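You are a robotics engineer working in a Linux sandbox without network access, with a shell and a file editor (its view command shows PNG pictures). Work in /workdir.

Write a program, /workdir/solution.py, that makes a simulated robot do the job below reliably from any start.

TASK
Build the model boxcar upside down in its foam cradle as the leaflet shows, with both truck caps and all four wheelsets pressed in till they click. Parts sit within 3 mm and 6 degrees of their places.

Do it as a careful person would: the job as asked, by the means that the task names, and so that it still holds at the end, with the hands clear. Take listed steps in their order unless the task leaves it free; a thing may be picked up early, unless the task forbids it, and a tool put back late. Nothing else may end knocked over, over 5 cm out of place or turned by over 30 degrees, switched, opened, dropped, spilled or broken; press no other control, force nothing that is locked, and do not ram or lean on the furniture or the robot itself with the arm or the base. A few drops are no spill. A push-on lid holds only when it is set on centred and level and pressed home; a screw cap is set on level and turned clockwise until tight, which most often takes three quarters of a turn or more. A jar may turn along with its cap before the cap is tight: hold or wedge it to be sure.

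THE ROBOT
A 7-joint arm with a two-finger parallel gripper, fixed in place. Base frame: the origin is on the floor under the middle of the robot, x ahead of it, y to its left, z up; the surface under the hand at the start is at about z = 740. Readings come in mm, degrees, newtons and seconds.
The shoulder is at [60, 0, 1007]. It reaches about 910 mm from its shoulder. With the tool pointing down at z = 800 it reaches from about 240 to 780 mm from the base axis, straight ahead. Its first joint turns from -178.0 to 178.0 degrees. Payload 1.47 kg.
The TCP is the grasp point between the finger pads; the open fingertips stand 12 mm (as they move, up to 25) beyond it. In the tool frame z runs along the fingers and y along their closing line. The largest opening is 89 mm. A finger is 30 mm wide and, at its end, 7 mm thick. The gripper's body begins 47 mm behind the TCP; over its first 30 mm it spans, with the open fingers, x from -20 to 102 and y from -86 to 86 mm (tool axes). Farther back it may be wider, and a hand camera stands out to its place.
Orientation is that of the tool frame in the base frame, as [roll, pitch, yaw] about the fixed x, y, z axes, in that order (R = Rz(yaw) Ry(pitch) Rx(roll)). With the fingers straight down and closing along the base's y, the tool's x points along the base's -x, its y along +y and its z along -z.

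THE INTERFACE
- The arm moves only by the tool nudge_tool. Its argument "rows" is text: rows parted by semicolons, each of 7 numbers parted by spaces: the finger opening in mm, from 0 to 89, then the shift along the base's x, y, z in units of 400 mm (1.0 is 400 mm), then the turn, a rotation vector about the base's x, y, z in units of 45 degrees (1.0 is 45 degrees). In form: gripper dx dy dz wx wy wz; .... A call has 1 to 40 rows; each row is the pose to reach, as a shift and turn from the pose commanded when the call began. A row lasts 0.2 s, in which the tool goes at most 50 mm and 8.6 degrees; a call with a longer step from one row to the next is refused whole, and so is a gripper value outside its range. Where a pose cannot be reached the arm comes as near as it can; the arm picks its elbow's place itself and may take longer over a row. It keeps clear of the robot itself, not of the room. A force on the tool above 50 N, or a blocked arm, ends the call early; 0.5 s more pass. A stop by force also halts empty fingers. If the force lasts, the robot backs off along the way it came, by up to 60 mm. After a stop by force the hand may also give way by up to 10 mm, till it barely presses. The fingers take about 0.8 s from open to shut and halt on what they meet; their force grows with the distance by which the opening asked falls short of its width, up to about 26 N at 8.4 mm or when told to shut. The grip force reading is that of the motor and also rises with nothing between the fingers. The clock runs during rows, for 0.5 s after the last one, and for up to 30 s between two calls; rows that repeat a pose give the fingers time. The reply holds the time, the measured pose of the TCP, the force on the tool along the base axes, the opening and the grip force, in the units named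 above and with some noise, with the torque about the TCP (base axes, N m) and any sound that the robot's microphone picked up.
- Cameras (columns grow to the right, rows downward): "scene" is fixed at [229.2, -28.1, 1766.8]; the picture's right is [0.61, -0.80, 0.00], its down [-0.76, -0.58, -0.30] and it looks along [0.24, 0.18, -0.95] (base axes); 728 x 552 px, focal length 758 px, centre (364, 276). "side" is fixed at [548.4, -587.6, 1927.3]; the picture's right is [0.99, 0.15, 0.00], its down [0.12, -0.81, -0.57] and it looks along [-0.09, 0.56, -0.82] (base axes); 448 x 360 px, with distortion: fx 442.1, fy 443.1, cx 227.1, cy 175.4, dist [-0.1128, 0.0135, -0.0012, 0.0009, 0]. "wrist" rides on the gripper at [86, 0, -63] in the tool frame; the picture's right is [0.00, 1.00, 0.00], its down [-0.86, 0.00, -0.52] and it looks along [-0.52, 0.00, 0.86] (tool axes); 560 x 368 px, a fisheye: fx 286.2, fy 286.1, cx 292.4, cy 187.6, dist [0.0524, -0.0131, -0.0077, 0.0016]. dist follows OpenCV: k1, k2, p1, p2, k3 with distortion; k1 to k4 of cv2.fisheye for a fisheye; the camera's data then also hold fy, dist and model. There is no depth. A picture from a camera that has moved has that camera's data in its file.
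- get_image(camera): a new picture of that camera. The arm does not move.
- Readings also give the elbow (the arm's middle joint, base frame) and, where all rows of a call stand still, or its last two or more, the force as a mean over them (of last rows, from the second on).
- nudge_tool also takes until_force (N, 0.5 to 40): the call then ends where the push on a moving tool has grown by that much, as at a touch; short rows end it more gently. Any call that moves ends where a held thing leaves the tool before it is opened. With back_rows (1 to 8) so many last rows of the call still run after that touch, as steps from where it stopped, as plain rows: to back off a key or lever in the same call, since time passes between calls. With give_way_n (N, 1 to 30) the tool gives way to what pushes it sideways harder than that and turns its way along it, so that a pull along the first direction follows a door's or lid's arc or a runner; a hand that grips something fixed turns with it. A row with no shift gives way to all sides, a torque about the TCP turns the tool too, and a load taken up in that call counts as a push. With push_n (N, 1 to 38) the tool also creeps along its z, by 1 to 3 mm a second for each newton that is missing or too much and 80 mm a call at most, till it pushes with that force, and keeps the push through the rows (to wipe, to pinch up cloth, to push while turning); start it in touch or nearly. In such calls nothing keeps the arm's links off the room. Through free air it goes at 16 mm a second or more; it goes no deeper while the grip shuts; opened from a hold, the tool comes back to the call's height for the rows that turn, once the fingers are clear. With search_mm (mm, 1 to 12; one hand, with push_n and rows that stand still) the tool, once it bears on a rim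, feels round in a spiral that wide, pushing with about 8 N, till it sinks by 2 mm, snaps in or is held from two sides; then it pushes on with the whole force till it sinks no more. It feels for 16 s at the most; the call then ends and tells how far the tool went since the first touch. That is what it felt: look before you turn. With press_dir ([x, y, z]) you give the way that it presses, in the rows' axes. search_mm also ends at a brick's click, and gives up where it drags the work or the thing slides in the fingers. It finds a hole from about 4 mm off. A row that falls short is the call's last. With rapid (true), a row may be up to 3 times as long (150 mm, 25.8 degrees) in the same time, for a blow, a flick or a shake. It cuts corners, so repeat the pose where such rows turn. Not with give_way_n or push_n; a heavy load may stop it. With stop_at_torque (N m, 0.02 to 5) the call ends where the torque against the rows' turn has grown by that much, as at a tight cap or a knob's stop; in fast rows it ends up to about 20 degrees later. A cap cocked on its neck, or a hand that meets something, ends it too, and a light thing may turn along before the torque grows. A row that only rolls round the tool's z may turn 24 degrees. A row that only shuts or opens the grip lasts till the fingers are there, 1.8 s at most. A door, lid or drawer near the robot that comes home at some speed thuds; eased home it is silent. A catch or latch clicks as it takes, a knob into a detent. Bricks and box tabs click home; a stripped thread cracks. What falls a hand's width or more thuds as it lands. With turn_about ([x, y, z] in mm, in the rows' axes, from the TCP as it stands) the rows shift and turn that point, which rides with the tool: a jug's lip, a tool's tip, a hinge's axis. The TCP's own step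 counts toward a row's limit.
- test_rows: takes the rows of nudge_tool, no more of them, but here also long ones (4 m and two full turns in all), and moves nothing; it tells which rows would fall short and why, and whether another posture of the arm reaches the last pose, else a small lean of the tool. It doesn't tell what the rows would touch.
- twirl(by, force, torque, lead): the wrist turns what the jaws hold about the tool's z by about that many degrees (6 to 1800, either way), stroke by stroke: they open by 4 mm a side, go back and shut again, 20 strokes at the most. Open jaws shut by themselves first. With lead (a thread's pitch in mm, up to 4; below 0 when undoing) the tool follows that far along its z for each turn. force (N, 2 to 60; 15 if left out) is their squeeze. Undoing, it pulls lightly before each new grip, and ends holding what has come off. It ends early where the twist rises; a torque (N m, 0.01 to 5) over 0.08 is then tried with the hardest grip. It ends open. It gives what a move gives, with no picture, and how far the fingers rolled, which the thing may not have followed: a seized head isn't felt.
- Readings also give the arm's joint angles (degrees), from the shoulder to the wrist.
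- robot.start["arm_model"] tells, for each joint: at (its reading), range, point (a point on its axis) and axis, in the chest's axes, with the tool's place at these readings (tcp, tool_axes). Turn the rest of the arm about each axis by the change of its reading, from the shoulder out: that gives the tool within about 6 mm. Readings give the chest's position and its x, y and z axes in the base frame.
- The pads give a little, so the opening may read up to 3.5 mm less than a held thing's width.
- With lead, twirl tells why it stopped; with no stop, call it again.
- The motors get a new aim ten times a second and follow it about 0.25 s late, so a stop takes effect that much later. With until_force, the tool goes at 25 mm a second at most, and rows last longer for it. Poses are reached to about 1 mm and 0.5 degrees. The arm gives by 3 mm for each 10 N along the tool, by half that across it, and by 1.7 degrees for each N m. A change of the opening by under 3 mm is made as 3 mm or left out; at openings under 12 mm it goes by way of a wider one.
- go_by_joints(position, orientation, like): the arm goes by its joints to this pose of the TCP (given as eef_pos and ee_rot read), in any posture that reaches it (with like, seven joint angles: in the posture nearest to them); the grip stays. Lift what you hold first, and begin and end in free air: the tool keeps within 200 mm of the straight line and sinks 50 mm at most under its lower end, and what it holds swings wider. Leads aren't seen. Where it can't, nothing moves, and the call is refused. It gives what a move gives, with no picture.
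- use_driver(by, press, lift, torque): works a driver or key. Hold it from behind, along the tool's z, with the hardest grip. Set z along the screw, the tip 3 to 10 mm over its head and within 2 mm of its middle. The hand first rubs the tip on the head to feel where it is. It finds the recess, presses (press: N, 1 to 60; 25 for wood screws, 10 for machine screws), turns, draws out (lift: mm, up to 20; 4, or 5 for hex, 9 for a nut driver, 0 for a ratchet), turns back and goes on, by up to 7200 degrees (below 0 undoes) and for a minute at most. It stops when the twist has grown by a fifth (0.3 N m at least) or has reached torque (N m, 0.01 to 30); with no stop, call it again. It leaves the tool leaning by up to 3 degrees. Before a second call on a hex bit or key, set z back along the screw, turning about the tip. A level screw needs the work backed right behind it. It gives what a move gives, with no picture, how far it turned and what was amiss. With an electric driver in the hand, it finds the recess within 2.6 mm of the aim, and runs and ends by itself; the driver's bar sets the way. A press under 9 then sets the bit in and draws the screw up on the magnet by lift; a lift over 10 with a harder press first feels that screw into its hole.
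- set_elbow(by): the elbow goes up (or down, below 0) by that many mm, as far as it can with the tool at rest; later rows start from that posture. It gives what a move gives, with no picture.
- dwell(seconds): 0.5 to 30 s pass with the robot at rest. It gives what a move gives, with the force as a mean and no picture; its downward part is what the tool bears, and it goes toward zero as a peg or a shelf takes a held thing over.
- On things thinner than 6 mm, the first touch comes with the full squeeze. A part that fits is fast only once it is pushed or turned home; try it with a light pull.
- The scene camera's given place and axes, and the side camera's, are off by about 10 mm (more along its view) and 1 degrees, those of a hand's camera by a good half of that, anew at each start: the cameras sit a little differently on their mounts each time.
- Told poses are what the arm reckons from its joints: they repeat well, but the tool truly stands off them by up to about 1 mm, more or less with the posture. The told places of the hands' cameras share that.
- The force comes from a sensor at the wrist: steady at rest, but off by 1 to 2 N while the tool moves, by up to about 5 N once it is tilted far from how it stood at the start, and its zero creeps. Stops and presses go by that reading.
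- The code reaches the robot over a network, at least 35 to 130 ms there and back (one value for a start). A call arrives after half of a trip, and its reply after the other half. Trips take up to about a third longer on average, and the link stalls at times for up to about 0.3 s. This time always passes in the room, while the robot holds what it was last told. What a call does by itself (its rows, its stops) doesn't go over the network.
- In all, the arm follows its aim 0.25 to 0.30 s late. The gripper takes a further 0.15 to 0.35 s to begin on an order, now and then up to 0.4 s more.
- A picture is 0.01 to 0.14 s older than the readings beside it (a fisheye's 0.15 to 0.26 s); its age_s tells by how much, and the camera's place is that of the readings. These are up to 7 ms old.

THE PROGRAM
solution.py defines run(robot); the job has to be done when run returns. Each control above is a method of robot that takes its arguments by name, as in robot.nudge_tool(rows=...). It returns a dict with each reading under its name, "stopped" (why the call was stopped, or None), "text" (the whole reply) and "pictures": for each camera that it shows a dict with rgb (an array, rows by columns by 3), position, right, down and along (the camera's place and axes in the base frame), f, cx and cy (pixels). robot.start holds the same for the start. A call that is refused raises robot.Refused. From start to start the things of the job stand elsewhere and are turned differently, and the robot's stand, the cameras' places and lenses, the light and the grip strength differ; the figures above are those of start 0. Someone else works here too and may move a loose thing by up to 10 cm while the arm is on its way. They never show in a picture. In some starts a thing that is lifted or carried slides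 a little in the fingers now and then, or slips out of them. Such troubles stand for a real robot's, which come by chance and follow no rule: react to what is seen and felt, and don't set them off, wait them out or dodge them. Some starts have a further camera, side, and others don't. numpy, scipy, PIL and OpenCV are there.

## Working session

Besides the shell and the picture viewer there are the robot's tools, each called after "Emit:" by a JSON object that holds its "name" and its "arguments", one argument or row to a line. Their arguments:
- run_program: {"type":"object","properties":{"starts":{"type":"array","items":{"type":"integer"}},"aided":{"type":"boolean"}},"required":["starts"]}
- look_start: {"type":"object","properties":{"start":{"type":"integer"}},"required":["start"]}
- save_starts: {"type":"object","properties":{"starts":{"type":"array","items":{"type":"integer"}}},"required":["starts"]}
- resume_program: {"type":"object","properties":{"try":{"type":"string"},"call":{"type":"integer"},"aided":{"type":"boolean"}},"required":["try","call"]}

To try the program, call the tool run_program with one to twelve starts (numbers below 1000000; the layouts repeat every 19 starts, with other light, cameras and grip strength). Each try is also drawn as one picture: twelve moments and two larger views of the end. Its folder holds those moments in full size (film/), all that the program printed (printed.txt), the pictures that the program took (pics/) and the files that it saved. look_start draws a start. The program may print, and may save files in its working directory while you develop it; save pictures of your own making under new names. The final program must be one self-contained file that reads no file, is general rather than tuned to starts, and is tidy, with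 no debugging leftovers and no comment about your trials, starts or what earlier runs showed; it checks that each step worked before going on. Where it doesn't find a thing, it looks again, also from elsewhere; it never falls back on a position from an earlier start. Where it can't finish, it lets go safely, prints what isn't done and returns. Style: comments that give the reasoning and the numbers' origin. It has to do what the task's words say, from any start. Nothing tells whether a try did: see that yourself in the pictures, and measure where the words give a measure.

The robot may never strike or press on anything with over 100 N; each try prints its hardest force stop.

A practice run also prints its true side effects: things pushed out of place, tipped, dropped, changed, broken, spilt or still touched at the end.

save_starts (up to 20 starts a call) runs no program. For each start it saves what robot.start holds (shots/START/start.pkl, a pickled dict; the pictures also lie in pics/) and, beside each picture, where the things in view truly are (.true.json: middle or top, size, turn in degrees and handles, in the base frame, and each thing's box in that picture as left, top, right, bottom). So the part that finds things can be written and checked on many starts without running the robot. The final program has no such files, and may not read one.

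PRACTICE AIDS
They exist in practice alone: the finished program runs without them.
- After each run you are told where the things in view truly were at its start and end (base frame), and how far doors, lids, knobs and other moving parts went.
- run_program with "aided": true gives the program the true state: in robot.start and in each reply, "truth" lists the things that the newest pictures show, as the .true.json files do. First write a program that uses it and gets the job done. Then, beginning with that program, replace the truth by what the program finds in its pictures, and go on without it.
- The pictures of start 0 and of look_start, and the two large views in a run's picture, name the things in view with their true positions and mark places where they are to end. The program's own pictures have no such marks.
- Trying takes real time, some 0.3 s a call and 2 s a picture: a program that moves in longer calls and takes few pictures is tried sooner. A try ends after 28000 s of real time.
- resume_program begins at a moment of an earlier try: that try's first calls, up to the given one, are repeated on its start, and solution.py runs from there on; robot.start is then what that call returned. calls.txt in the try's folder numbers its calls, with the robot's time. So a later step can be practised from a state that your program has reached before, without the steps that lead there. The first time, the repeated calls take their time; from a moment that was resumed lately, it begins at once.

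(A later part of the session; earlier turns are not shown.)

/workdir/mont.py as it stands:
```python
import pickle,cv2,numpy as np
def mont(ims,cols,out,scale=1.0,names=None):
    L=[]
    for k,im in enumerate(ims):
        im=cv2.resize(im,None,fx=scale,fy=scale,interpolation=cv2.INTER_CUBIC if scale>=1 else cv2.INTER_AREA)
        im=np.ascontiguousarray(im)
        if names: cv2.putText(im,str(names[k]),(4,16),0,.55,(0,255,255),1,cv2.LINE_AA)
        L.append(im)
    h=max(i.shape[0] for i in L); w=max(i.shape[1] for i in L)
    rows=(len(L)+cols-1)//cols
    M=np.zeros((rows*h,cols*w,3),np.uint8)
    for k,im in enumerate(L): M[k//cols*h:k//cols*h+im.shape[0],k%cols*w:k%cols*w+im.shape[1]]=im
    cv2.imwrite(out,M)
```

```bash
cd /workdir; cat src/h_find.py src/i_grasp.py src/j_survey.py
```

```text
# ---------------------------------------------------------------- finding things

def ramp(values, low, high):
    return np.clip((values - low) / (high - low), 0, 1)


def grid_of(xs, ys):
    return np.dstack(np.broadcast_arrays(xs[None, :], ys[:, None], 0.0))


def plan_view(view, image, points):
    """A picture's values at a grid of points, and which of them the picture shows."""
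    local = apply(inv(view.camera()), points)
    uv = view.project(local).astype(np.float32)
    shown = view.framed(uv) & (unit(local)[..., 2] > 0.4)
    return cv2.remap(image, uv, None, cv2.INTER_LINEAR), shown


def redness(view):
    """0 on the table, the cradle and paper, 1 on the body's paint, whatever the colour cast."""
    r, g = view.rgb[..., 0] + 10, view.rgb[..., 1] + 10
    excess = (r - g) / (r + g)
    return ramp(excess - np.median(excess), 0.08, 0.25).astype(np.float32)


def red_oblong(views, height):
    """Where the views agree best on a red patch of the body's size at this height: (pose, score)."""
    xs, ys, step = np.arange(-300, 900, 4.0), np.arange(-900, 900, 4.0), 4.0
    points = grid_of(xs, ys) + height * UP
    red = sum(np.multiply(*plan_view(view, redness(view), points)) for view in views)
    around = grid_of(*[np.arange(-38, 39) * step] * 2)
    best = (None, -np.inf)
    for yaw in range(-90, 90, 5):
        x, y, _ = np.moveaxis(abs(around @ spin("z", yaw)), -1, 0)
        inside = (x < 114) & (y < 28)
        rim = (x < 134) & (y < 48) & ~inside
        scores = cv2.filter2D(red, -1, inside / inside.sum() - rim / rim.sum(), borderType=cv2.BORDER_CONSTANT)
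        if scores.max() > best[1]:
            best = (pose(points.reshape(-1, 3)[scores.argmax()], spin("z", yaw)), scores.max())
    return best


def body_in(view, near):
    """The body's pose as this one view has it, or None. It is first fitted to the red alone."""
    T, score = red_oblong([view], near[2, 3])
    if score < 0.4 or norm(T[:3, 3] - near[:3, 3]) > 90:
        return None
    T = T @ flat(yaw=180 * round(wrap(yaw_of(near) - yaw_of(T)) / 180))
    guess = Guess(T, [30, 30, 12, 0.6, 0.6, 10])
    in_red = copy.copy(view)
    in_red.tones = 60 * redness(view)[..., None]
    fit([Sighting(in_red, BODY, guess)], [guess], (24, 16, 10, 6, 4))
    sighting = Sighting(view, BODY, guess)
    fit([sighting], [guess], (3, 2, 1.5))
    return guess.T if sighting.agreement() > 0.5 else None


def calibrate(found, mount, near):
    """Fits the camera's mount and the body's pose, at its height, to (view, body in the camera's frame)s."""
    body = Guess(near, [30, 30, 0.001, 0.001, 0.001, 10])
    for view, seen in found:
        # Each view starts where it matches. Its slack is then drawn in to what the arm may be off by.
        view.slack = Guess(np.eye(4), [0.4, 0.4, 0.4, 0.05, 0.05, 0.05])
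        view.slack.T = inv(view.tool) @ body.T @ inv(seen) @ inv(mount.T)
    sightings = [Sighting(view, BODY, body) for view, _ in found]
    fit(sightings, [body, mount] + [view.slack for view, _ in found], (2, 2, 2, 1.5, 1.5))
    return body.T, min(s.agreement() for s in sightings)


def hidden(points, eye, blocks):
    """Which points have one of the blocks between themselves and the eye."""
    result = np.zeros(points.shape[:-1], bool)
    for middle, *halves in blocks:
        to_block = np.linalg.inv(halves).astype(np.float32)
        start = (eye - middle).astype(np.float32) @ to_block
        run = (points - eye).astype(np.float32) @ to_block + 1e-9
        t0, t1 = (-1 - start) / run, (1 - start) / run
        result |= np.maximum(np.minimum(t0, t1).max(-1), 0) < np.minimum(np.maximum(t0, t1).min(-1), 1)
    return result


def fingers_in(view):
    return placed(view.tool, [bounds(s) for s in finger_screen(round(view.opening)).blanks])


def line_score(view, points, along):
    """How well each point lies on an edge of the picture that runs in its direction: 0 to 1."""
    tensor, shown = plan_view(view, view.tensor, points)
    normals = unit(view.pixels(points + along) - view.pixels(points))[..., ::-1] * [1, -1]
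    return shown * sharpness(tensor, normals, 2) ** 6


def find_leaflet(views, bench):
    """The pose of the leaflet's foot, or None. At each of its lower corners three straight edges meet."""
    corners, merits = [], []
    for side in SIDES:
        spots = grid_of(side * np.arange(60, 360, 2.0), np.arange(42, 130, 2.0)).reshape(-1, 3)
        scores = 1.0
        for way, length in (((-side, 0, 0), 70), ((0, 1, 0), 110), (LEAFLET_LEAN[:3, 2], 150)):
            points = apply(bench.frame, spots[:, None] + np.outer(np.linspace(4, length, 16), way))
            scores *= 0.1 + sum(line_score(view, points, bench.frame[:3, :3] @ way).mean(1) for view in views)
        best = np.argsort(scores)[-500:]
        corners.append(spots[best])
        merits.append(scores[best])
    spans = corners[1][None] - corners[0][:, None]
    pairs = np.outer(*merits) * (abs(norm(spans) - LEAFLET_WIDTH) < 3)
    left, right = np.unravel_index(pairs.argmax(), pairs.shape)
    rival = pairs[norm(corners[0] - corners[0][left]) > 15].max()
    if pairs.max() <= 2 * rival:
        return None
    x, y, _ = spans[left, right]
    return bench.frame @ flat(*(corners[0][left] + corners[1][right]) / 2, np.degrees(np.arctan2(y, x)))


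SWELL = np.array([[1.0], [1.015], [1.07], [1.05]])  # takes in the cradle's dark rim


class Plan:
    """A picture laid flat on the table, as maps of how it differs from the bare table's colour."""

    STEP, HEIGHT = 1.5, 6.0

    def __init__(self, view, bench):
        self.view, self.yaw, eye = view, yaw_of(bench.frame), view.camera()[:3, 3]
        x, y, z = apply(inv(bench.frame), eye)
        xs, ys = (np.arange(max(low - 12, at - 1.3 * z), min(high + 12, at + 1.3 * z), self.STEP)
                  for at, low, high in zip((x, y), TABLE_LOW, TABLE_HIGH))
        self.points = apply(bench.frame, grid_of(xs, ys) + self.HEIGHT * UP)
        logs, shown = plan_view(view, np.log(cv2.GaussianBlur(view.rgb, (0, 0), 0.7) + 6), self.points)
        shown &= unit(eye - self.points)[..., 2] > 0.6
        fixed = np.vstack([placed(bench.frame, np.vstack([CRADLE * SWELL, FURNITURE[2:]])), fingers_in(view),
                           bench.leaflet_blocks()])
        shown[shown] = ~hidden(self.points[shown], eye, fixed)
        self.shown, self.open = shown, shown.copy()
        # The table's edge and the cradle's rim are dark lines like an axle, so no part is sought on them.
        self.inner = bench.over_table(self.points, 6) & (abs(apply(inv(bench.frame), self.points)[..., :2]) > (132, 47)).any(-1)
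        r, g, b = np.moveaxis(logs, -1, 0)
        tints = np.dstack([g, r - g, b - (r + g) / 2])
        # The table's own colour: first its median, then a local mean over what is near that median.
        table = shown & bench.over_table(self.points, 3)
        usual = np.median(tints[table], axis=0) if table.any() else np.zeros(3)
        bare = (table & (abs(tints - usual) < (0.8, 0.05, 0.06)).all(-1)).astype(np.float32)[..., None]
        sums = cv2.GaussianBlur(np.dstack([tints * bare, bare]), (0, 0), 8)
        light, red, blue = np.moveaxis(tints - (sums[..., :3] + 0.01 * usual) / (sums[..., 3:] + 0.01), -1, 0)
        grey, dark = ramp(blue, 0.05, 0.12), ramp(-light, 0.2, 0.7)
        self.maps = {UNDERFRAME: grey * dark, TRUCK: grey * ramp(-light, 0.1, 0.4),
                     WEIGHT: ramp(blue, 0.03, 0.09) * ramp(light, -0.9, -0.5), CAP: ramp(blue, 0.02, 0.08) * ramp(light, -0.25, 0.05),
                     COUPLER: ramp(red, 0.17, 0.3) * ramp(-light, 0.1, 0.3), WHEELSET: dark * ramp(-red, -0.25, -0.15),
                     HOLDER: ramp(-blue, 0.08, 0.15) * ramp(light, -0.6, -0.3)}

    def shows(self, points, steepness):
        """Which spots of the table are in the picture, seen from at least so steeply above (a sine)."""
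        corner = self.points[0, 0]
        j, i, _ = np.moveaxis(np.round((points - corner) @ spin("z", self.yaw) / self.STEP).astype(int), -1, 0)
        inside = (i >= 0) & (i < self.shown.shape[0]) & (j >= 0) & (j < self.shown.shape[1])
        steep = unit(self.view.camera()[:3, 3] - points)[..., 2] > steepness
        return inside & steep & self.shown[i * inside, j * inside]

    def worth(self, thing):
        """How far this picture is to be trusted on a thing: all of it in view, from above and near."""
        ray = self.view.camera()[:3, 3] - thing.middle()
        whole = self.shows(apply(thing.T, thing.kind.shape.corners), 0).mean()
        return whole * unit(ray)[2] ** 0.5 * (200 / max(norm(ray), 200)) ** 0.3

    def strike_out(self, thing):
        """Takes a thing that has been recognised out of the maps."""
        near = norm(self.points - thing.middle()) < norm(thing.kind.high - thing.kind.low)
        blocks = thing.blocks()
        blocks[:, 1:] += 2 * unit(blocks[:, 1:])
        self.open[near] &= ~hidden(self.points[near], self.view.camera()[:3, 3], blocks)

    def seeds(self, kind):
        """Poses where the kind's outline from above matches its map best, with scores up to 1."""
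        values = (self.maps[kind] * self.open).astype(np.float32)
        yaws = np.arange(0, kind.period or 1, 4 if kind in (UNDERFRAME, HOLDER) else 10)
        scores = np.array([cv2.filter2D(values, -1, stencil(kind, yaw), borderType=cv2.BORDER_CONSTANT)
                           for yaw in yaws])
        best = scores.max(0) * self.inner
        for _ in range(2 * kind.count + 2):
            at = np.unravel_index(best.argmax(), best.shape)
            if best[at] < 0.25:
                return
            yaw = self.yaw + yaws[scores[:, at[0], at[1]].argmax()]
            yield flat(*self.points[at] - self.HEIGHT * UP, yaw) @ flat(-kind.middle[0], 0, -kind.low[2]), best[at]
            best[norm(self.points - self.points[at]) < 14] = 0


@functools.lru_cache(None)
def stencil(kind, yaw):
    """Weights that add up what lies within a part's outline from above and take off its rim."""
    reach = int(norm((kind.high - kind.middle)[:2]) / Plan.STEP) + 5
    points = grid_of(*[np.arange(-reach, reach + 1) * Plan.STEP] * 2) @ spin("z", yaw) + kind.middle - 50 * UP
    # A wheelset's bright wheels may be of any shade, so only its axle counts.
    solids = kind.shape.solids
    inside, whole = (np.any([s.hides(points.reshape(-1, 3), 1e5 * UP) for s in some], axis=0).reshape(points.shape[:2])
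                     for some in (solids[:1] if kind is WHEELSET else solids, solids))
    near, far = (cv2.dilate(mask.astype(np.uint8), cv2.getStructuringElement(cv2.MORPH_ELLIPSE, (n, n))) > 0
                 for mask, n in ((whole, 3), (inside, 9)))
    rim = far & ~near
    return (inside / inside.sum() - rim / rim.sum()).astype(np.float32)


@functools.lru_cache(None)
def moves_within(reach, turn, step=1.0):
    shifts = np.arange(-reach, reach + 0.01, step)
    return [flat(x, y, 0, yaw) for x in shifts for y in shifts for yaw in np.unique(np.linspace(-turn, turn, 5))]


def tighten(sightings, reaches_mm=(2, 1.2, 0.8, 0.6)):
    """Fits sightings of one view, with a search that shrinks by these millimetres."""
    scale = sightings[0].view.focal[0] / norm(sightings[0].in_camera()[:3, 3])
    fit(sightings, [s.guess for s in sightings], [max(1.5, mm * scale) for mm in reaches_mm])


def settle(view, kind, T):
    """Fits a part that lies on the table, from about this pose: (pose, agreement of its outline)."""
    # A wheelset may lie with one wheel up on its wooden holder.
    spread, results = [4, 4, 1.5, 5, 0.01, 10] if kind is WHEELSET else [4, 4, 0.3, 0.01, 0.01, 10], []
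    # The wider hunt may fasten on the part's shadow, so a narrow one is tried as well.
    for reach in (2, 7):
        sighting = Sighting(view, kind.shape, Guess(T, spread))
        sighting.hunt(moves_within(reach, min(kind.period, 360 / norm(kind.high - kind.low) * 1.2)))
        tighten([sighting])
        results.append((sighting.guess.T, sighting.agreement()))
        if results[-1][1] > 0.8:
            break
    return max(results, key=lambda result: result[1])


def spot(plan, bench):
    """The loose things that one picture shows."""
    view, things = plan.view, []
    for kind in KINDS:
        for T, match in plan.seeds(kind):
            # A coupler's two ends look much alike from afar.
            ends = [T, T @ flat(2 * kind.middle[0], yaw=180)] if kind is COUPLER else [T]
            T, agreement = max((settle(view, kind, end) for end in ends), key=lambda result: result[1])
            thing = Thing(kind, T, agreement * min(1.0, match / 0.6))
            if thing.score > 0.45 and bench.over_table(thing.middle(), -5):
                sure = thing.score > 0.65
                thing.score *= plan.worth(thing)
                if sure and kind is not HOLDER:
                    plan.strike_out(thing)
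                if thing.score > 0.25:
                    things.append(thing)
    return things


def notice(view, bench):
    """Brings what is known of the loose things up to date with a picture."""
    plan = Plan(view, bench)
    new = spot(plan, bench)
    bench.unseen[plan.shows(bench.cells, 0.75)] = 0
    old = [t for t in bench.things if not t.fitted]
    for thing in old[:]:
        twins = [t for t in new if t.kind is thing.kind and norm(t.middle() - thing.middle()) < 12]
        twin = max(twins, key=lambda t: t.score, default=None)
        if twin:
            new.remove(twin)
            if twin.score > 0.8 * thing.score:
                thing.T, thing.score = twin.T, twin.score
        elif plan.shows(apply(thing.T, thing.kind.shape.corners), 0.75).all():
            if settle(view, thing.kind, thing.T)[1] < 0.6 or thing.score < 0.5:
                old.remove(thing)
    kept = []
    for thing in sorted(old + new, key=lambda t: (-t.score * t.kind.bulk() ** 0.15)):
        if not any(thing.overlaps(other) for other in kept):
            kept.append(thing)
    bench.things = [t for t in bench.things if t.fitted] + kept
    return plan


# ---------------------------------------------------------------- choosing a grasp

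HOVER = 45.0  # the last picture of a part is taken from this far back along the fingers


class Grasp:
    """A way to take a part: the tool's pose in the part's frame, with the jaws shut on it.

    The tilt, about the closing line, gains reach and keeps the wrist from walls. The slide runs
    along the pads. With a skew, the pads meet the part at an angle. A part is fitted only from a
    square and upright grasp; the others serve to bring it to where there is room for that.
    """

    def __init__(self, kind, grip, turn, tilt, slide, skew):
        self.kind, self.grip, self.turn, self.skew = kind, grip, turn, skew
        self.dev = (grip.width, turn, tilt, slide, skew)
        axes, tip_to_tcp = downward(turn + skew) @ spin("y", tilt), flat(z=-tip_length(grip.width))
        first = grip is kind.grips[0]
        self.rolls = first and kind is WHEELSET  # a tilt about the axle leaves the hold as it is
        self.fits = first and not skew and abs(slide) < 10 and (self.rolls or not tilt)
        if self.rolls:
            in_tips = flat(slide, 0, -grip.point[2]) @ tip_to_tcp
            self.in_part = pose(turn=axes) @ in_tips
            self.in_hand = inv(pose(turn=downward(turn)) @ in_tips)
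            self.depth = grip.top - grip.point[2]
        else:
            # The lower corner of a tilted fingertip, 15 mm from its middle, has to stay off the floor.
            t = np.radians(tilt)
            height = max(grip.point[2], grip.floor + 15 * abs(np.sin(t)))
            self.in_part = flat(*grip.point[:2], height, turn + skew) @ flat(slide, yaw=-turn - skew)
            self.in_part = self.in_part @ pose(turn=axes) @ tip_to_tcp
            self.in_hand = inv(self.in_part)
            self.depth = grip.top - height + slide * np.tan(t) if abs(slide) < 15 * np.cos(t) - 1.5 else 0
        # The pads' edges meet skewed faces sooner.
        s = np.radians(abs(skew))
        self.span = (grip.width + 30 * np.sin(s)) / np.cos(s)
        self.cost = (abs(tilt) * (0.3 if self.rolls else 1) + slide**2 / 6 + 2 * abs(skew)
                     + (0 if self.fits else 100 + 8 * max(0, 5 - self.depth)))

    def __str__(self): return 'w%g turn %d tilt %d slide %d skew %d' % self.dev

    def passes(self):
        """Whether the fingers get past the rest of the part."""
        fingers = placed(self.in_part, finger_blocks(self.span + 6))
        return self.rolls or not self.skew or clearance(fingers, blocks_of(self.kind.shape)) > 1

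    def tool(self, T):
        """The tool's pose for a part at T. Only a grip on both wheels follows a wheelset's lean."""
        if not self.rolls:
            T = flat(*apply(T, self.grip.point * [1, 1, 0]), yaw_of(T)) @ flat(*self.grip.point * [-1, -1, 0])
        return T @ self.in_part


@functools.lru_cache(None)
def grasps_of(kind):
    tilts, skews = (0, 12, -12, 24, -24, 34, 43, 50), (0,) if kind is CAP else (0, 15, -15, 30, -30, 45, -45)
    options = [Grasp(kind, grip, *how) for grip in kind.grips
               for how in itertools.product(grip.turns, tilts, (0, 5, -5, 9, -9, 12, -12), skews)]
    # Beyond 30 degrees of skew, only a thin wall is sure to swing in line with the pads.
    sound = [grasp for grasp in options if grasp.depth > 2.4 and (abs(grasp.skew) < 45 or grasp.grip.width < 10)]
    return sorted(sound, key=lambda grasp: grasp.cost)


def room_for(tool, opening, obstacles):
    """The least gap around the hand on its way in and up, or -inf where the arm can't do that."""
    way = [tool @ flat(z=-back) for back in (0, HOVER / 2, HOVER)] + [shifted(tool, 30 * UP)]
    if opening > 89 or not all(in_reach(T) and abs(wind(T)) < 170 for T in way):
        return -np.inf
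    return clearance(np.vstack([hand_blocks(T, opening) for T in way]), obstacles)


def ranked_grasps(thing, bench, dearest=np.inf, without=()):
    """The few best grasps that have room, as (cost, grasp, opening)."""
    obstacles, options = bench.blocks(without=[thing, *without]), []
    for grasp in grasps_of(thing.kind):
        if grasp.cost > (options[3][0] if len(options) > 3 else dearest):
            break
        tool = grasp.tool(thing.T)
        for play in (12, 6):
            room = room_for(tool, grasp.span + play, obstacles)
            if room > 0.5 and grasp.passes:
                # A coupler is seen best with its knuckle towards the camera.
                blind = thing.kind is COUPLER and grasp.turn == 180
                wound = 0.02 * abs(wind(tool)) + 2 * max(0, abs(wind(tool)) - 145)
                cost = grasp.cost + 8 * max(0, 3.3 - room) + 12 - play + wound + 10 * blind
                options = sorted(options + [(cost, grasp, grasp.span + play)], key=lambda option: option[0])
            if not -5 < room < 3:
                break
    return options[:4]
# ---------------------------------------------------------------- getting to know the bench

TABLE_HEIGHT = 740.0  # as told; the body is then touched to get its true height


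def first_glance(pictures):
    """The body's rough pose from the pictures of cameras that have not been calibrated."""
    views = [View(picture, told_pose(picture), Guess(np.eye(4), np.ones(6))) for picture in pictures]
    return red_oblong(views, TABLE_HEIGHT + BODY_HEIGHT)


def locate_body(arm):
    """Finds the body, and with it the true mount of the hand's camera: (pilot, views, body in each)."""
    body, _ = first_glance(arm.robot.start["pictures"].values())
    pilot, views, found = Pilot(arm, Bench(body)), [], []
    bench = pilot.bench
    # Views from opposite sides tell an offset of the camera from an offset of the body.
    for distance, turn in ((260, 90), (190, 0), (190, 180), (260, 0), (260, 180)):
        view = pilot.look_at(bench.body[:3, 3], distance, yaw_of(bench.body) + turn)
        seen = body_in(view, bench.body) if view else None
        if seen is not None:
            if not found:
                bench.set_body(flat(*seen[:2, 3], bench.body[2, 3], yaw_of(seen)))
            found.append((view, inv(view.camera()) @ seen))
        if len(found) == 3:
            break
    else:
        raise Trouble("the boxcar's body was not found")
    bench.set_body(calibrate(found, arm.mount, bench.body)[0])
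    above = bench.body @ pose((0, 0, tip_length(0) + 12), downward(180))
    if not (pilot.travel(above, 0) and arm.feel(-22 * UP, TOUCH)):
        raise Trouble("the body could not be touched")
    touched = flat(*bench.body[:2, 3], arm.tool[2, 3] - tip_length(0), yaw_of(bench.body))
    arm.rise(30)
    arm.jaws(89)
    bench.set_body(calibrate(found, arm.mount, touched)[0])
    return pilot, found


def survey(pilot, found):
    """Looks over the whole table. The far views of the body also fix its heading better."""
    bench, views = pilot.bench, []
    # Six views from 270 mm cover the table; the first and the last take in the leaflet's corners.
    for x, y in ((-290, 80), (-280, -110), (-90, -120), (110, -120), (310, -110), (320, 80)):
        views.append(pilot.look_at(apply(bench.frame, (x, y, 0)), 270))
    views = [view for view in views if view]
    found = found + [(view, inv(view.camera()) @ bench.body) for view in views]
    bench.set_body(calibrate(found, pilot.arm.mount, bench.body)[0])
    for x, y, distance in ((-250, 40, 330), (250, 40, 330), (-200, 20, 230), (200, 20, 230)):
        bench.leaflet = find_leaflet(views, bench)
        if bench.leaflet is not None:
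            break
        view = pilot.look_at(apply(bench.frame, (x, y, 0)), distance)
        views += [view] if view else []
    for view in views:
        notice(view, bench)


def search(pilot, kind, near=None):
    """Looks where it hasn't looked, then everywhere again from nearer, till such a part is seen."""
    bench = pilot.bench
    if near is not None:
        bench.unseen[norm((bench.cells - near)[..., :2]) < 170] = 1
    for distance in (230, 250, 180):
        free = ~hidden(bench.cells + UP, bench.frame[:3, 3] + 1e5 * UP, bench.fixed_blocks())
        for _ in range(14):
            unseen = cv2.GaussianBlur(bench.unseen * free, (0, 0), 3) * bench.unseen * free
            if unseen.max() < 0.05:
                break
            if near is not None:
                unseen = unseen * np.exp(-norm((bench.cells - near)[..., :2]) / 80)
            point = bench.cells.reshape(-1, 3)[unseen.argmax()]
            bench.unseen[norm(bench.cells - point) < 40] = 0
            view = pilot.look_at(point, distance)
            if view:
                notice(view, bench)
            dbg('search', kind.name, apply(inv(bench.frame), point)[:2], len(bench.loose(kind)))
            if bench.loose(kind):
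                return
        bench.unseen[:] = 1
    raise Trouble(f"no loose {kind.name} was found")
```

```bash
cd /workdir; cat src/k_build.py src/y5.py src/z_log.py
```

```text
# ---------------------------------------------------------------- picking up and setting down

TOUCH = 2.0  # N; open fingers fold from about 3 N on their tips


class Picker:
    """Gets a part of the wanted kind into the hand, square and upright."""

    def __init__(self, pilot):
        self.pilot, self.arm, self.bench = pilot, pilot.arm, pilot.bench
        self.grasp, self.opening, self.last_seen = None, None, None

    def pick(self, kind):
        for _ in range(12):
            thing, grasps = self.choose(kind)
            self.last_seen = thing.middle()
            if self.approach(thing, grasps) and self.close_on(thing):
                if self.grasp.fits:
                    return
                self.set_down()
        raise Trouble(f"the {kind.name} could not be picked up")

    def choose(self, kind):
        """The loose part of this kind that is surest and easiest to take, and its grasps."""
        if not self.bench.loose(kind):
            search(self.pilot, kind, self.last_seen)
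        options = [(thing, ranked_grasps(thing, self.bench)) for thing in self.bench.loose(kind)]
        options = [(thing, grasps) for thing, grasps in options if grasps]
        if not options:
            raise Trouble(f"the hand has no room to take a {kind.name}")
        return min(options, key=lambda option: option[1][0][0] + 1000 * max(0, 0.5 - option[0].score))

    def approach(self, thing, grasps):
        """Hovers over the part and has a close look. Tells whether it still lies ready for that grasp."""
        arm, bench = self.arm, self.bench
        for _, self.grasp, self.opening in grasps:
            hover = self.grasp.tool(thing.T) @ flat(z=-HOVER)
            # Wide open, the fingers hide less.
            wide = self.pilot.gap(hover, 89, bench.blocks()) > 10
            if self.pilot.travel(hover, 89 if wide else self.opening):
                break
        else:
            raise Trouble(f"there is no clear way to the {thing.kind.name}")
        view, before = arm.look(), thing.T
        notice(view, bench)
        T, agreement = settle(view, thing.kind, thing.T)
        dbg('approach', thing.kind.name, self.grasp, 'moved', untwist(inv(before) @ T), 'agree', round(agreement, 2), thing in bench.things)
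        if agreement < 0.55 or thing not in bench.things:
            bench.forget(thing)
            return False
        thing.T = T
        return (norm((T - before)[:3, 3]) < 8
                and room_for(self.grasp.tool(T), self.opening, bench.blocks(without=[thing])) > -0.5)

    def close_on(self, thing):
        """Goes down round the part, shuts the jaws and lifts. Tells whether the part came along."""
        arm, grasp = self.arm, self.grasp
        # The tips must not be lower than planned at any opening on the way to the grip.
        longest = max(tip_length(width) for width in np.linspace(grasp.grip.width, self.opening, 5))
        goal = grasp.tool(thing.T) @ flat(z=tip_length(grasp.grip.width) - longest)
        way = goal[:3, 2]
        arm.jaws(self.opening)
        arm.go(goal @ flat(z=-26), 10)
        # For a thin part the table is felt for, as the arm may be a millimetre off in height.
        thin = grasp.depth < 4.5 and grasp.grip.floor < 1 and not grasp.rolls
        touched = arm.feel(way * (30 if thin else 26), TOUCH, 1.5)
        short = (goal - arm.tool)[:3, 3] @ way
        dbg('down', touched, round(short, 2))
        if short < 2.5:
            if touched:
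                arm.go(arm.aim @ flat(z=tip_length(self.opening) - longest - 0.7))
            arm.jaws(0)
            dbg('shut', arm.width, grasp.grip.width)
            if grasp.grip.width - 3.5 < arm.width < grasp.span + 2.5:
                self.pilot.held, self.pilot.in_hand = thing, grasp.in_hand
                arm.rise(30, 8)
                return self.holds()
            arm.jaws(self.opening)
        arm.go(goal @ flat(z=-HOVER), 10)
        return False

    def holds(self):
        """Whether the part is still between the fingers. If it isn't, it has to be looked for."""
        pilot = self.pilot
        if pilot.held and self.arm.width < max(1.5, self.grasp.grip.width - 4):
            dbg('LOST', pilot.held.kind.name, apply(inv(self.bench.frame), self.arm.tool[:3, 3]))
            self.last_seen = self.arm.tool[:3, 3]
            print('LOST', pilot.held.kind.name, len(self.arm.robot.log), apply(inv(self.bench.frame), self.arm.tool[:3, 3]))
            self.bench.forget(pilot.held)
            pilot.held = None
        return pilot.held is not None

    def spots(self):
        """Poses of the tool that put the held part on a free spot well within reach, the nearest first."""
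        bench, grasp, thing = self.bench, self.grasp, self.pilot.held
        kind, obstacles = thing.kind, bench.blocks(without=[thing])
        points = bench.cells[::2, ::2].reshape(-1, 3)
        points = points[bench.over_table(points, 60) & (abs(norm((points - SHOULDER)[:, :2]) - 500) < 150)]
        heading = yaw_of(self.arm.aim @ grasp.in_hand)
        for point in sorted(points, key=lambda point: norm(point - self.arm.aim[:3, 3])):
            for turn in sorted(range(-180, 180, 30), key=abs):
                there = Thing(kind, flat(*point, heading + turn) @ flat(*-kind.middle[:2], -kind.low[2]))
                tool = there.T @ grasp.in_part
                if (clearance(placed(flat(z=20), there.blocks()), obstacles) > 20 and abs(wind(tool)) < 140
                        and clearance(there.blocks(), obstacles[1:]) > 20
                        and room_for(tool, grasp.span + 12, obstacles) > 3
                        and any(cost < 12 for cost, _, _ in ranked_grasps(there, bench, 12, [thing]))):
                    yield tool

    def set_down(self):
        """Puts the held part on the table, where there is room for a square and upright grasp."""
        arm, pilot, thing = self.arm, self.pilot, self.pilot.held
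        for tool in itertools.islice(self.spots(), 4):
            if pilot.travel(shifted(tool, 10 * UP)):
                hit = arm.feel(-16 * UP, TOUCH)
                dbg('set down', apply(inv(self.bench.frame), tool[:3, 3]), hit, round((arm.tool - tool)[2, 3], 1), arm.width)
                thing.T, pilot.held = arm.tool @ inv(self.grasp.in_part), None
                arm.jaws(self.grasp.span + 12)
                arm.go(arm.aim @ flat(z=-HOVER), 10)
                self.last_seen = thing.middle()
                self.bench.forget(thing)
                return
            if not self.holds():
                return
        raise Trouble(f"there is no room to set the {thing.kind.name} down")


# ---------------------------------------------------------------- building

class Seat:
    """A part's place: on the body, or in the truck of another seat.

    The lead is how far over its place the part first meets the post, the pins or the slots.
    The side is the end of the body over which the hand's camera stands while the part goes in.
    """

    def __init__(self, kind, local, lead, side, truck=None):
        self.kind, self.local, self.lead, self.side, self.truck = kind, local, lead, side, truck
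        self.thing, self.clicked = None, False

    def pose(self, bench):
        return (self.truck.thing.T if self.truck else bench.body) @ self.local

    def __str__(self):
        end = "" if self.kind.count == 1 else " at the " + ("left" if self.side < 0 else "right") + " end"
        return self.kind.name + end


def leaflet_steps():
    """The seats in the leaflet's order."""
    def on_posts(kind, z):
        return [Seat(kind, flat(side * POST, 0, z, 90 - 90 * side), POST_HEIGHT - z, side) for side in SIDES]

    trucks = on_posts(TRUCK, PLATE + RING)
    return [Seat(WEIGHT, flat(), 6, -1), Seat(UNDERFRAME, flat(), POST_HEIGHT, -1),
            *on_posts(COUPLER, PLATE), *trucks, *on_posts(CAP, PLATE + RING + BOLSTER),
            *(Seat(WHEELSET, flat(end * SLOT, 0, AXLE), 6.5, truck.side, truck) for truck in trucks for end in SIDES)]


# How far a part may rest over its place when it is let go. A cap goes its last 1.2 mm only as it
# clicks. With a wheelset, the fingertips meet the side frames 1.7 mm before the pins are down.
SHORTFALL = {CAP: 1.2, WHEELSET: 1.7}


class Builder:
    def __init__(self, pilot):
        self.pilot, self.arm, self.bench = pilot, pilot.arm, pilot.bench
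        self.picker, self.seats = Picker(pilot), leaflet_steps()

    def build(self):
        for seat in self.seats:
            for _ in range(5):
                if not seat.thing:
                    self.picker.pick(seat.kind)
                    self.arm.heard.clear()
                    self.put_in(seat)
                if self.check(seat) and (seat.kind not in SHORTFALL or self.click_home(seat)):
                    break
            else:
                raise Trouble(f"the {seat} would not go home")
            snap(self.pilot)
        for seat in self.seats:
            if seat.kind is TRUCK:
                self.square(seat)

    def unfinished(self):
        return [str(seat) for seat in self.seats if not seat.thing or (seat.kind in SHORTFALL and not seat.clicked)]

    # ---- measuring

    def fit_scene(self, view, side, extra):
        """Fits the model so far and one more sighting to a picture, each thing hiding the others."""
        bench = self.bench
        view.slack = Guess(np.eye(4), [0.7, 0.7, 0.15, 0.05, 0.05, 0.15])
        body = Sighting(view, BODY, Guess(bench.body, [1e-3] * 6))
        parts = {seat: Sighting(view, seat.kind.shape, Guess(seat.thing.T, [0.3, 0.3, 0.05, 0.05, 0.05, 0.3]))
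                 for seat in self.seats if seat.thing and seat.kind is not WEIGHT}
        everything = [body, *parts.values(), *extra]
        for sighting in everything:
            sighting.screens = [other for other in everything if other is not sighting]
        # A truck swivels freely on its post, and takes its wheelsets along.
        trucks = [seat for seat in parts if seat.kind is TRUCK and seat.side == side]
        for truck in trucks:
            parts[truck].guess.spread[5] = 3
            parts[truck].hunt([flat(yaw=yaw) for yaw in np.arange(-20, 20.1, 1)])
            for seat in parts:
                if seat.truck is truck:
                    parts[seat].guess = Guess(parts[truck].guess.T @ seat.local, [0.5, 0.5, 0.5, 1, 0.05, 2])
        fit(everything, [view.slack] + [sighting.guess for sighting in everything], (4, 3, 2, 1.5, 1.5))
        for truck in trucks:
            if parts[truck].agreement() > 0.5:
                T, nominal = parts[truck].guess.T, truck.pose(bench)
                truck.thing.T = flat(*T[:2, 3], nominal[2, 3], yaw_of(T))
                for seat in parts:
                    if seat.truck is truck:
                        seat.thing.T = seat.pose(bench)
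        NOTE.setdefault('fits', []).append((len(self.arm.robot.log), view.slack.T, [(s.guess.T, t.kind.name) for t, s in parts.items()], extra[0].guess.T if extra else None, extra and [k.name for k in KINDS if k.shape is extra[0].shape][0], extra and extra[0].held))
        self.dev = 'slack %s body %.2f truck %s' % (untwist(view.slack.T)[[0, 1, 2, 5]], body.agreement(), [(round(wrap(yaw_of(t.thing.T) - yaw_of(bench.body), 180), 1), round(parts[t].agreement(), 2)) for t in trucks])

    def measure(self, seat):
        """Fits the held part and the model in one picture: the tool's pose as the model sees it."""
        pilot, view, kind = self.pilot, self.arm.look(), seat.kind
        # The pads set the part's middle, roll and heading; along them it may have slid or turned.
        swing = 5 if kind is COUPLER else 0.3
        guess = Guess(self.picker.grasp.in_hand, [4, 0.4, 0.7, 0.3, 0.3 if kind is WHEELSET else 1, swing])
        held = Sighting(view, kind.shape, guess, held=True)
        held.hunt([flat(x, 0, 0, yaw) for x in np.arange(-6, 6.1, 0.5) for yaw in np.linspace(-2, 2, 7) * swing])
        self.fit_scene(view, seat.side, [held])
        dbg('measure', self.dev, 'hand', untwist(inv(self.picker.grasp.in_hand) @ guess.T), round(held.agreement(), 2))
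        pilot.in_hand = guess.T
        return view.tool @ view.slack.T

    # ---- putting a part in

    def tool_at(self, seat):
        """The tool's pose that has the held part in its seat, with the camera beyond the body's end."""
        T, in_hand = seat.pose(self.bench), self.pilot.in_hand
        heading = yaw_of(self.bench.body) + 90 - 90 * seat.side
        if seat.kind is CAP:
            return flat(*T[:3, 3], heading - yaw_of(inv(in_hand))) @ inv(in_hand)
        tools = [T @ flat(yaw=yaw) @ inv(in_hand) for yaw in range(0, 360, seat.kind.period)]
        return min(tools, key=lambda tool: abs(wrap(yaw_of(tool) - heading)))

    def line_up(self, seat):
        """Brings the part to 3 mm over where it may first touch. Returns the way from there into the seat."""
        arm, lags = self.arm, []
        for attempt in range(4):
            arm.follow([arm.aim] * 2)
            if not self.picker.holds():
                return None
            seen = self.measure(seat)
            # In the arm's own reckoning; it settles a few tenths of a millimetre off its aim.
            home = arm.tool @ inv(seen) @ self.tool_at(seat)
            lags.append(untwist(inv(arm.aim) @ arm.tool))
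            goal = shifted(home, (seat.lead + 3) * UP) @ twist(-np.mean(lags, axis=0))
            off = untwist(inv(arm.tool) @ home)
            dbg('off', off)
            reach = max(seat.kind.high[0], 20)
            if attempt and np.hypot(off[0], abs(off[1]) + reach * np.radians(abs(off[5]))) < 0.6:
                break
            # Steps of under half a millimetre are not followed, so each correction comes from above.
            arm.follow([shifted(goal, k * UP) for k in (3, 3, 1.5, 0)])
        return home

    def put_in(self, seat):
        """Carries the held part to its seat and lowers it in. One that won't go in is put back on the table."""
        arm, pilot, picker = self.arm, self.pilot, self.picker
        if not pilot.travel(shifted(self.tool_at(seat), (seat.lead + 8) * UP)) and picker.holds():
            raise Trouble(f"there is no clear way to the seat of the {seat}")
        for attempt in range(4):
            home = self.line_up(seat)
            if home is None:
                return
            arm.feel((home - arm.tool)[2, 3] * UP - 3 * UP, 4)
            short = (arm.tool - home)[2, 3] - SHORTFALL.get(seat.kind, 0)
            dbg('sunk', seat, round(short, 2))
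            if short > 2.2 and attempt and seat.kind is not WHEELSET and picker.holds():
                arm.push(8, search_mm=2.5)
                short = (arm.tool - home)[2, 3] - SHORTFALL.get(seat.kind, 0)
                dbg('search', round(short, 2))
                arm.aim = arm.tool
            if not picker.holds():
                return
            if short < 2.2:
                seat.thing, pilot.held = pilot.held, None
                seat.thing.T, seat.thing.fitted = seat.pose(self.bench), True
                arm.jaws(picker.grasp.grip.width + 8)
                arm.rise(25, 6)
                return
            arm.go(shifted(arm.aim, ((home - arm.tool)[2, 3] + seat.lead + 6) * UP), 4)
        picker.set_down()

    def over(self, T, side, height):
        """The upright tool over this place of the model, with the camera beyond that end."""
        heading = yaw_of(self.bench.body) + 90 - 90 * side
        return pose(T[:3, 3] + height * UP, downward(heading + wrap(yaw_of(T) - heading, 180)))

    def check(self, seat):
        """Looks whether the part lies in its seat, and keeps the books on it."""
        T, kind = seat.pose(self.bench), seat.kind
        if not seat.thing and norm((self.picker.last_seen - T[:3, 3])[:2]) > 15:
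            return False
        if not self.pilot.travel(self.over(T, seat.side, 65), 70):
            raise Trouble(f"the {seat} could not be looked at")
        view, thing, seat.thing = self.arm.look(), seat.thing, None
        guess = Guess(T, [0.5, 0.5, 1.5, 1, 0.1 if kind is WHEELSET else 1, 3])
        part = Sighting(view, kind.shape, guess)
        part.hunt([flat(yaw=yaw) for yaw in np.arange(-20, 20.1, 1) * (kind is TRUCK)])
        self.fit_scene(view, seat.side, [part])
        off = untwist(inv(seat.pose(self.bench)) @ guess.T)
        dbg('check', seat, self.dev, off, round(part.agreement(), 2))
        if part.agreement() > 0.5 and norm(off[:3]) < 2.5 and norm(off[3:5]) < 4:
            self.bench.forget(thing)
            seat.thing = Thing(kind, seat.pose(self.bench) @ flat(*off[:2], 0, off[5]), fitted=True)
            self.bench.things.append(seat.thing)
            return True
        self.bench.forget(thing)
        return False

    # ---- pressing

    def click_home(self, seat):
        """Presses with the shut fingers, which are rigid, harder step by step and no more than to the click."""
        arm, T = self.arm, seat.pose(self.bench)
        if seat.kind is CAP:
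            T, top = flat(*T[:3, 3], yaw_of(self.bench.body)), CAP.high[2]
        else:
            # The 30 mm fingertips lie across the axle, moved out from the cap by 7 mm to clear it.
            T, top = T @ flat(7 * np.sign(seat.local[0, 3])), 2.25
        home = self.over(T, seat.side, top + tip_length(0))
        if not (self.pilot.travel(shifted(home, 14 * UP), 0) and arm.feel(-18 * UP, TOUCH)):
            return False
        short = (arm.tool - home)[2, 3]
        for force in np.arange(8, 28, 1.5) if short < 3.5 else ():
            arm.push(force)
            if {"snap", "click"} & set(arm.heard):
                seat.clicked = True
                break
        dbg('press', seat, round(short, 1), force if short < 3.5 else None, arm.heard, round((arm.tool - home)[2, 3], 1))
        arm.ease_off(32)
        if "pop" in arm.heard and seat.truck:
            # From about 20 N on an axle, the truck levers its cap off.
            cap = next(other for other in self.seats if other.kind is CAP and other.side == seat.side)
            cap.clicked = False
            arm.heard.clear()
            if not self.click_home(cap):
                raise Trouble(f"the {cap} came off")
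        return seat.clicked

    def square(self, seat):
        """Turns a truck back in line with the body, by closing the jaws on its side frames."""
        arm = self.arm
        for _ in range(3):
            self.pilot.travel(self.over(seat.pose(self.bench), seat.side, 65), 70)
            self.fit_scene(arm.look(), seat.side, [])
            dbg('final', self.dev)
            if abs(wrap(yaw_of(seat.thing.T) - yaw_of(self.bench.body), 180)) < 2:
                return
            goal = self.over(seat.pose(self.bench), seat.side, 7 + tip_length(48))
            arm.go(shifted(goal, 22 * UP), 10)
            arm.feel(-22 * UP, TOUCH, 2)
            arm.jaws(44)
            dbg('square', arm.width, arm.force if 0 else '')
            arm.jaws(70)
            arm.rise(30, 8)
def run(robot):
    arm = Arm(robot)
    pilot, found = locate_body(arm)
    survey(pilot, found)
    bench = pilot.bench
    NOTE['body'] = bench.body; NOTE['mount'] = arm.mount.T; NOTE['told'] = arm.told_mount; NOTE['leaflet'] = bench.leaflet
    dbg('things', [(t.kind.name[:7], round(t.score, 2)) for t in bench.things], bench.leaflet is not None)
    snap(pilot)
    b = Builder(pilot)
    try:
        b.build()
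    except Trouble as e:
        print('TROUBLE', e, len(b.unfinished()))


# ---- development only
import pickle, time, traceback
NOTE = {}; _LOG = []
np.set_printoptions(precision=2, suppress=True, linewidth=200, legacy='1.25')
class Logged:
    def __init__(self, robot):
        self.robot, self.start, self.Refused, self.log = robot, robot.start, robot.Refused, []
    def __getattr__(self, name):
        def call(**kw):
            r = getattr(self.robot, name)(**kw)
            self.log.append((name, kw, r))
            return r
        return call
_out = open('dev.txt', 'w')
def dbg(*a):
    print(len(_LOG[0].log), *a, file=_out); _out.flush()
_run = run
def run(robot):
    r = Logged(robot); _LOG.append(r); t = time.process_time()
    try:
        _run(r)
    finally:
        print('cpu', round(time.process_time() - t), 'calls', len(r.log), 'pics', sum(n == 'get_image' for n, _, _ in r.log))
        pickle.dump(dict(start=r.start, log=r.log, note=NOTE), open('log.pkl', 'wb'))
def snap(pilot):
    NOTE.setdefault('states', []).append((len(pilot.arm.robot.log), [(t.kind.name, t.T, t.score, t.fitted) for t in pilot.bench.things]))
```

```bash
cd /workdir; cat dev.py state.py v/ik.py; ls v shots
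```

```text
import pickle,sys,glob
ns={}
def load():
    src=''.join(open(f).read() for f in sorted(glob.glob('/workdir/src/[a-k]_*.py')))
    open('/workdir/_lib.py','w').write(src)
load()
from _lib import *
from mont import mont
def mount_of(start):
    T=pose(start['eef_pos'],Rotation.from_euler('xyz',start['ee_rot'],degrees=True).as_matrix())
    return inv(T)@told_pose(start['pictures']['wrist'])
def draw(sightings,scale=3,gamma=.7,crop=True,margin=15):
    v=sightings[0].view
    im=np.clip(255*(v.rgb/255)**gamma,0,255).astype('uint8')[:,:,::-1]
    im=cv2.resize(im,None,fx=scale,fy=scale,interpolation=cv2.INTER_CUBIC)
    U=[]
    for s in sightings:
        s.outline(); U.append(s.uv)
        for q,o in zip(s.uv,s.outer):
            cv2.circle(im,tuple((((q+.5)*scale-.5)*16).astype(int).tolist()),12,(0,255,0) if o else (255,255,0),-1,cv2.LINE_AA,4)
    U=np.vstack(U)
    if crop and len(U):
        a=np.maximum(U.min(0)-margin,0); b=U.max(0)+margin
        im=im[int(a[1]*scale):int(b[1]*scale),int(a[0]*scale):int(b[0]*scale)]
    return im
def shapefit(make,par,free,sightings,guesses,reaches=(4,3,2,1.5,1.5,1.2),sp=1.0):
    """joint fit of shape parameters and poses"""
    par=dict(par); p0=dict(par)
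    at={g:slice(6*k,6*k+6) for k,g in enumerate(guesses)}; n=6*len(guesses); m=len(free)
    for reach in reaches:
        sh=make(**par); shs=[make(**{**par,k:par[k]+1e-4}) for k in free]
        H=np.diag(np.concatenate([g.spread**-2.0 for g in guesses]+[np.ones(m)/sp**2]))
        b=H@np.concatenate([untwist(inv(g.T)@g.prior) for g in guesses]+[[p0[k]-par[k] for k in free]])
        R=[]
        for s in sightings:
            mine=getattr(s,'vary',True)
            if mine: s.shape=sh
            s.match(reach)
            r,w,sl=s.equations(.8*reach)
            J=np.zeros((len(r),n+m))
            for g,K in sl.items():
                if g in at: J[:,at[g]]=K
            T=s.in_camera(); eye=inv(T)[:3,3]
            if mine:
              for j,s2 in enumerate(shs):
                E=s2.all_edges(eye)
                if len(E)!=len(sh.all_edges(eye)): print('count',free[j]); continue
                J[:,n+j]=((s.view.project(apply(T,E[s.index,0]))-s.uv)*s.normals).sum(1)*1e4
            H+=J.T@(J*w[:,None]); b+=J.T@(w*r); R.append((r,w))
        d=np.linalg.solve(H,b)
        for g in guesses: g.T=g.T@twist(d[at[g]])
        for j,k in enumerate(free): par[k]+=d[n+j]
    sd=np.sqrt(np.diag(np.linalg.inv(H)))
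    r=np.concatenate([x[0] for x in R]); w=np.concatenate([x[1] for x in R])
    print('rms',np.sqrt((r*r*w).sum()/w.sum()).round(3),' '.join('%s=%.2f(%.2f)'%(k,par[k],sd[n+j]) for j,k in enumerate(free)))
    sh=make(**par)
    for s in sightings:
        if getattr(s,'vary',True): s.shape=sh
    return par
np.set_printoptions(precision=2,suppress=True,linewidth=180)
NAMES={'steel weight':WEIGHT,'underframe':UNDERFRAME,'knuckle coupler':COUPLER,'truck frame':TRUCK,'truck cap':CAP,'wheelset':WHEELSET}
def true_things(truth):
    out=[]
    for t in (truth['things'] if isinstance(truth,dict) else truth):
        k=NAMES.get(t['name'])
        if k: 
            T=flat(*t['centre'],t['yaw'])@pose(-k.middle); out.append(Thing(k,T))
    return out
def logviews(path):
    L=pickle.load(open(path+'/log.pkl','rb')); N=L['note']
    mount=Guess(N['mount'],[.01]*6); V=[]; w=L['start']['width']
    for k,(name,kw,r) in enumerate(L['log']):
        w=r.get('width',w)
        if name=='get_image' and kw['camera']=='wrist':
            p=r['pictures']['wrist']; v=View(p,told_pose(p)@inv(N['told']),mount,w); v.truth=r.get('truth'); v.call=k+1; V.append(v)
    return L,Bench(N['body']),V
def bgr(v,gamma=1): return np.clip(255*(v.rgb/255)**gamma,0,255).astype('uint8')[:,:,::-1].copy()
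def wire(im,v,blocks,col=(0,255,0),scale=1):
    for b in np.reshape(blocks,(-1,4,3)):
        s=np.array(list(itertools.product((-1,1),repeat=3))); c=b[0]+s@b[1:]
        for i in range(8):
            for j in range(i):
                if (s[i]!=s[j]).sum()==1:
                    P=np.linspace(c[i],c[j],60); Pc=apply(inv(v.camera()),P); uv=v.pixels(P)[unit(Pc)[:,2]>.4]
                    cv2.polylines(im,[(((uv+.5)*scale-.5)*16).astype('int32')],False,col,1,cv2.LINE_AA,4)
def recal(L,b,V):
    N=L['note']; mount=Guess(N['told'],[8,8,8,.6,.6,.6]); mount.T=N['mount'].copy()
    for v in V: v.mount=mount; v.slack=Guess(np.eye(4),[.4,.4,.4,.05,.05,.05])
    g=Guess(b.body,[30,30,.001,.001,.001,10]); S=[Sighting(v,BODY,g) for v in V]
    fit(S,[g,mount]+[v.slack for v in V],(3,3,2,1.5,1.5)); b.set_body(g.T); return [round(s.agreement(),2) for s in S]
def measured(path,call):
    """sightings as fitted in the run at this call"""
    L=pickle.load(open(path+'/log.pkl','rb')) if isinstance(path,str) else path
    N=L['note']; K={k.name:k for k in KINDS}
    c,slack,things,held,kind,isheld=[f for f in N['fits'] if f[0]==call][0]
    p=L['log'][c-1][2]['pictures']['wrist']; w=[r['width'] for _,_,r in L['log'][:c] if 'width' in r][-1]
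    v=View(p,told_pose(p)@inv(N['told']),Guess(N['mount'],[.01]*6),w); v.slack.T=slack
    S=[Sighting(v,BODY,Guess(N['body'],[1e-3]*6))]+[Sighting(v,K[n].shape,Guess(T,[.3,.3,.05,.05,.05,1])) for T,n in things]
    if held is not None: S.append(Sighting(v,K[kind].shape,Guess(held,[3,.3,.5,.3,1,1]),held=bool(isheld)))
    for s in S: s.screens=[o for o in S if o is not s]
    return S
"""usage: state.py RUN CALL -> src/y_state.py with restore(robot) (dev only)"""
import sys,pickle,numpy as np
run,call=sys.argv[1],int(sys.argv[2])
L=pickle.load(open(run+'/log.pkl','rb')); N=L['note']
r=lambda T:'None' if T is None else 'np.array(%s)'%np.round(T,7).tolist()
S=[s for s in N.get('states',[]) if s[0]<=call]
things=S[-1][1] if S else []
open('src/y_state.py','w').write(f'''
def restore(robot):
    if 'wrist' not in robot.start['pictures']: robot.start['pictures']['wrist'] = robot.get_image(camera='wrist')['pictures']['wrist']
    arm = Arm(robot); arm.told_mount = {r(N['told'])}; arm.mount = Guess({r(N['mount'])}, [.01] * 6)
    bench = Bench({r(N['body'])}); bench.leaflet = {r(N['leaflet'])}
    K = {{k.name: k for k in KINDS}}
    for n, T, score, fitted in [{', '.join('(%r, %s, %.2f, %r)'%(n,r(T),s,f) for n,T,s,f in things)}]:
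        bench.things.append(Thing(K[n], T, score)); bench.things[-1].fitted = fitted
    NOTE['body'] = bench.body; NOTE['mount'] = arm.mount.T; NOTE['told'] = arm.told_mount; NOTE['leaflet'] = bench.leaflet
    return Pilot(arm, bench)
''')
import sys,os,glob; sys.path.insert(0,'/workdir')
from dev import *
LINKS=[(0,0,0),(-90,0,0),(90,0,293),(90,52.5,0),(90,77.5,342.5),(90,0,0),(-90,76,0)]
FIX=[pose(),pose(turn=spin('x',-90)),pose((0,-293,0),spin('x',90)),pose((52.5,0,0),spin('x',-90)),pose((-77.5,-342.5,0),spin('x',90)),pose(turn=spin('x',-90)),pose((-76,0,0),spin('x',90))]
def rz(q):
    c,s=np.cos(np.radians(q)),np.sin(np.radians(q)); return np.array([[c,-s,0,0],[s,c,0,0],[0,0,1,0],[0,0,0,1.]])
def fk(q):
    T=pose(SHOULDER); F=[]
    for A,a in zip(FIX,q): T=T@A@rz(a); F.append(T)
    return np.array(F)
TOOL=flat(z=247,yaw=180)
def tool_of(r): return pose(r['eef_pos'],Rotation.from_euler('xyz',r['ee_rot'],degrees=True).as_matrix())
def jac(F):
    p=(F[-1]@TOOL)[:3,3]; z=F[:,:3,2]
    return np.vstack([np.radians(np.cross(z,p-F[:,:3,3])).T,z.T])
def step(q,goal,pull=None,W=np.ones(7)):
    for _ in range(3):
        F=fk(q); T=F[-1]@TOOL
        e=np.r_[(goal-T)[:3,3],Rotation.from_matrix(goal[:3,:3]@T[:3,:3].T).as_rotvec(degrees=True)]
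        J=jac(F)*W; q=q+W*(np.linalg.pinv(J)@e)
    return q
def moves(pat):
  for f in sorted(glob.glob(pat)):
    L=pickle.load(open(f,'rb')); prev=L['start']
    for n,kw,r in L['log']:
        if 'joint angles' not in r: continue
        if n=='nudge_tool' and not r['stopped'] and len(kw)==1:
            R=np.array([[float(x) for x in row.split()] for row in kw['rows'].split(';')]); T0=tool_of(prev)
            P=[pose(T0[:3,3]+400*x[1:4],Rotation.from_rotvec(45*x[4:],degrees=True).as_matrix()@T0[:3,:3]) for x in R]
            yield np.array(prev['joint angles']),P,np.array(r['joint angles']),tool_of(r)
        prev=r
if __name__=='__main__':
  M=list(moves('runs/015_start6[0378]/log.pkl'))
  E=np.array([untwist(inv(fk(q1)[-1]@TOOL)@T) for q0,P,q1,T in M]); print(E.mean(0),E.std(0))
  big=[m for m in M if len(m[1])>12][::4]
  for q0,P,q1,T in big[:24]:
    q=q0
    for G in P+[T]: q=step(q,G)
    print(len(P),q0.round().astype(int),q1.round().astype(int),(q-q1).round().astype(int),int(norm(fk(q)[3][:3,3]-fk(q1)[3][:3,3])))
  M=list(moves('runs/01[25]*/log.pkl')); big=[m for m in M if len(m[1])>8]; D=[]
  for q0,P,q1,T in big:
    q=q0
    for G in P+[T]: q=step(q,G)
    D.append((norm(fk(q)[3][:3,3]-fk(q1)[3][:3,3]),abs(q-q1).max(),q1[5],q0[5]))
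  D=np.array(D); print(len(D),np.percentile(D[:,0],[50,90,99,100]),np.percentile(D[:,1],[50,90,99,100])); print(D[D[:,0]>15])
shots:
0
1
10
11
12
13
14
15
16
17
18
2
3
4
5
6
7
8
9

v:
a.png
a.py
b.png
ik.py
m0.png
m1.png
m2.png
slides.py
solution_012.py
```

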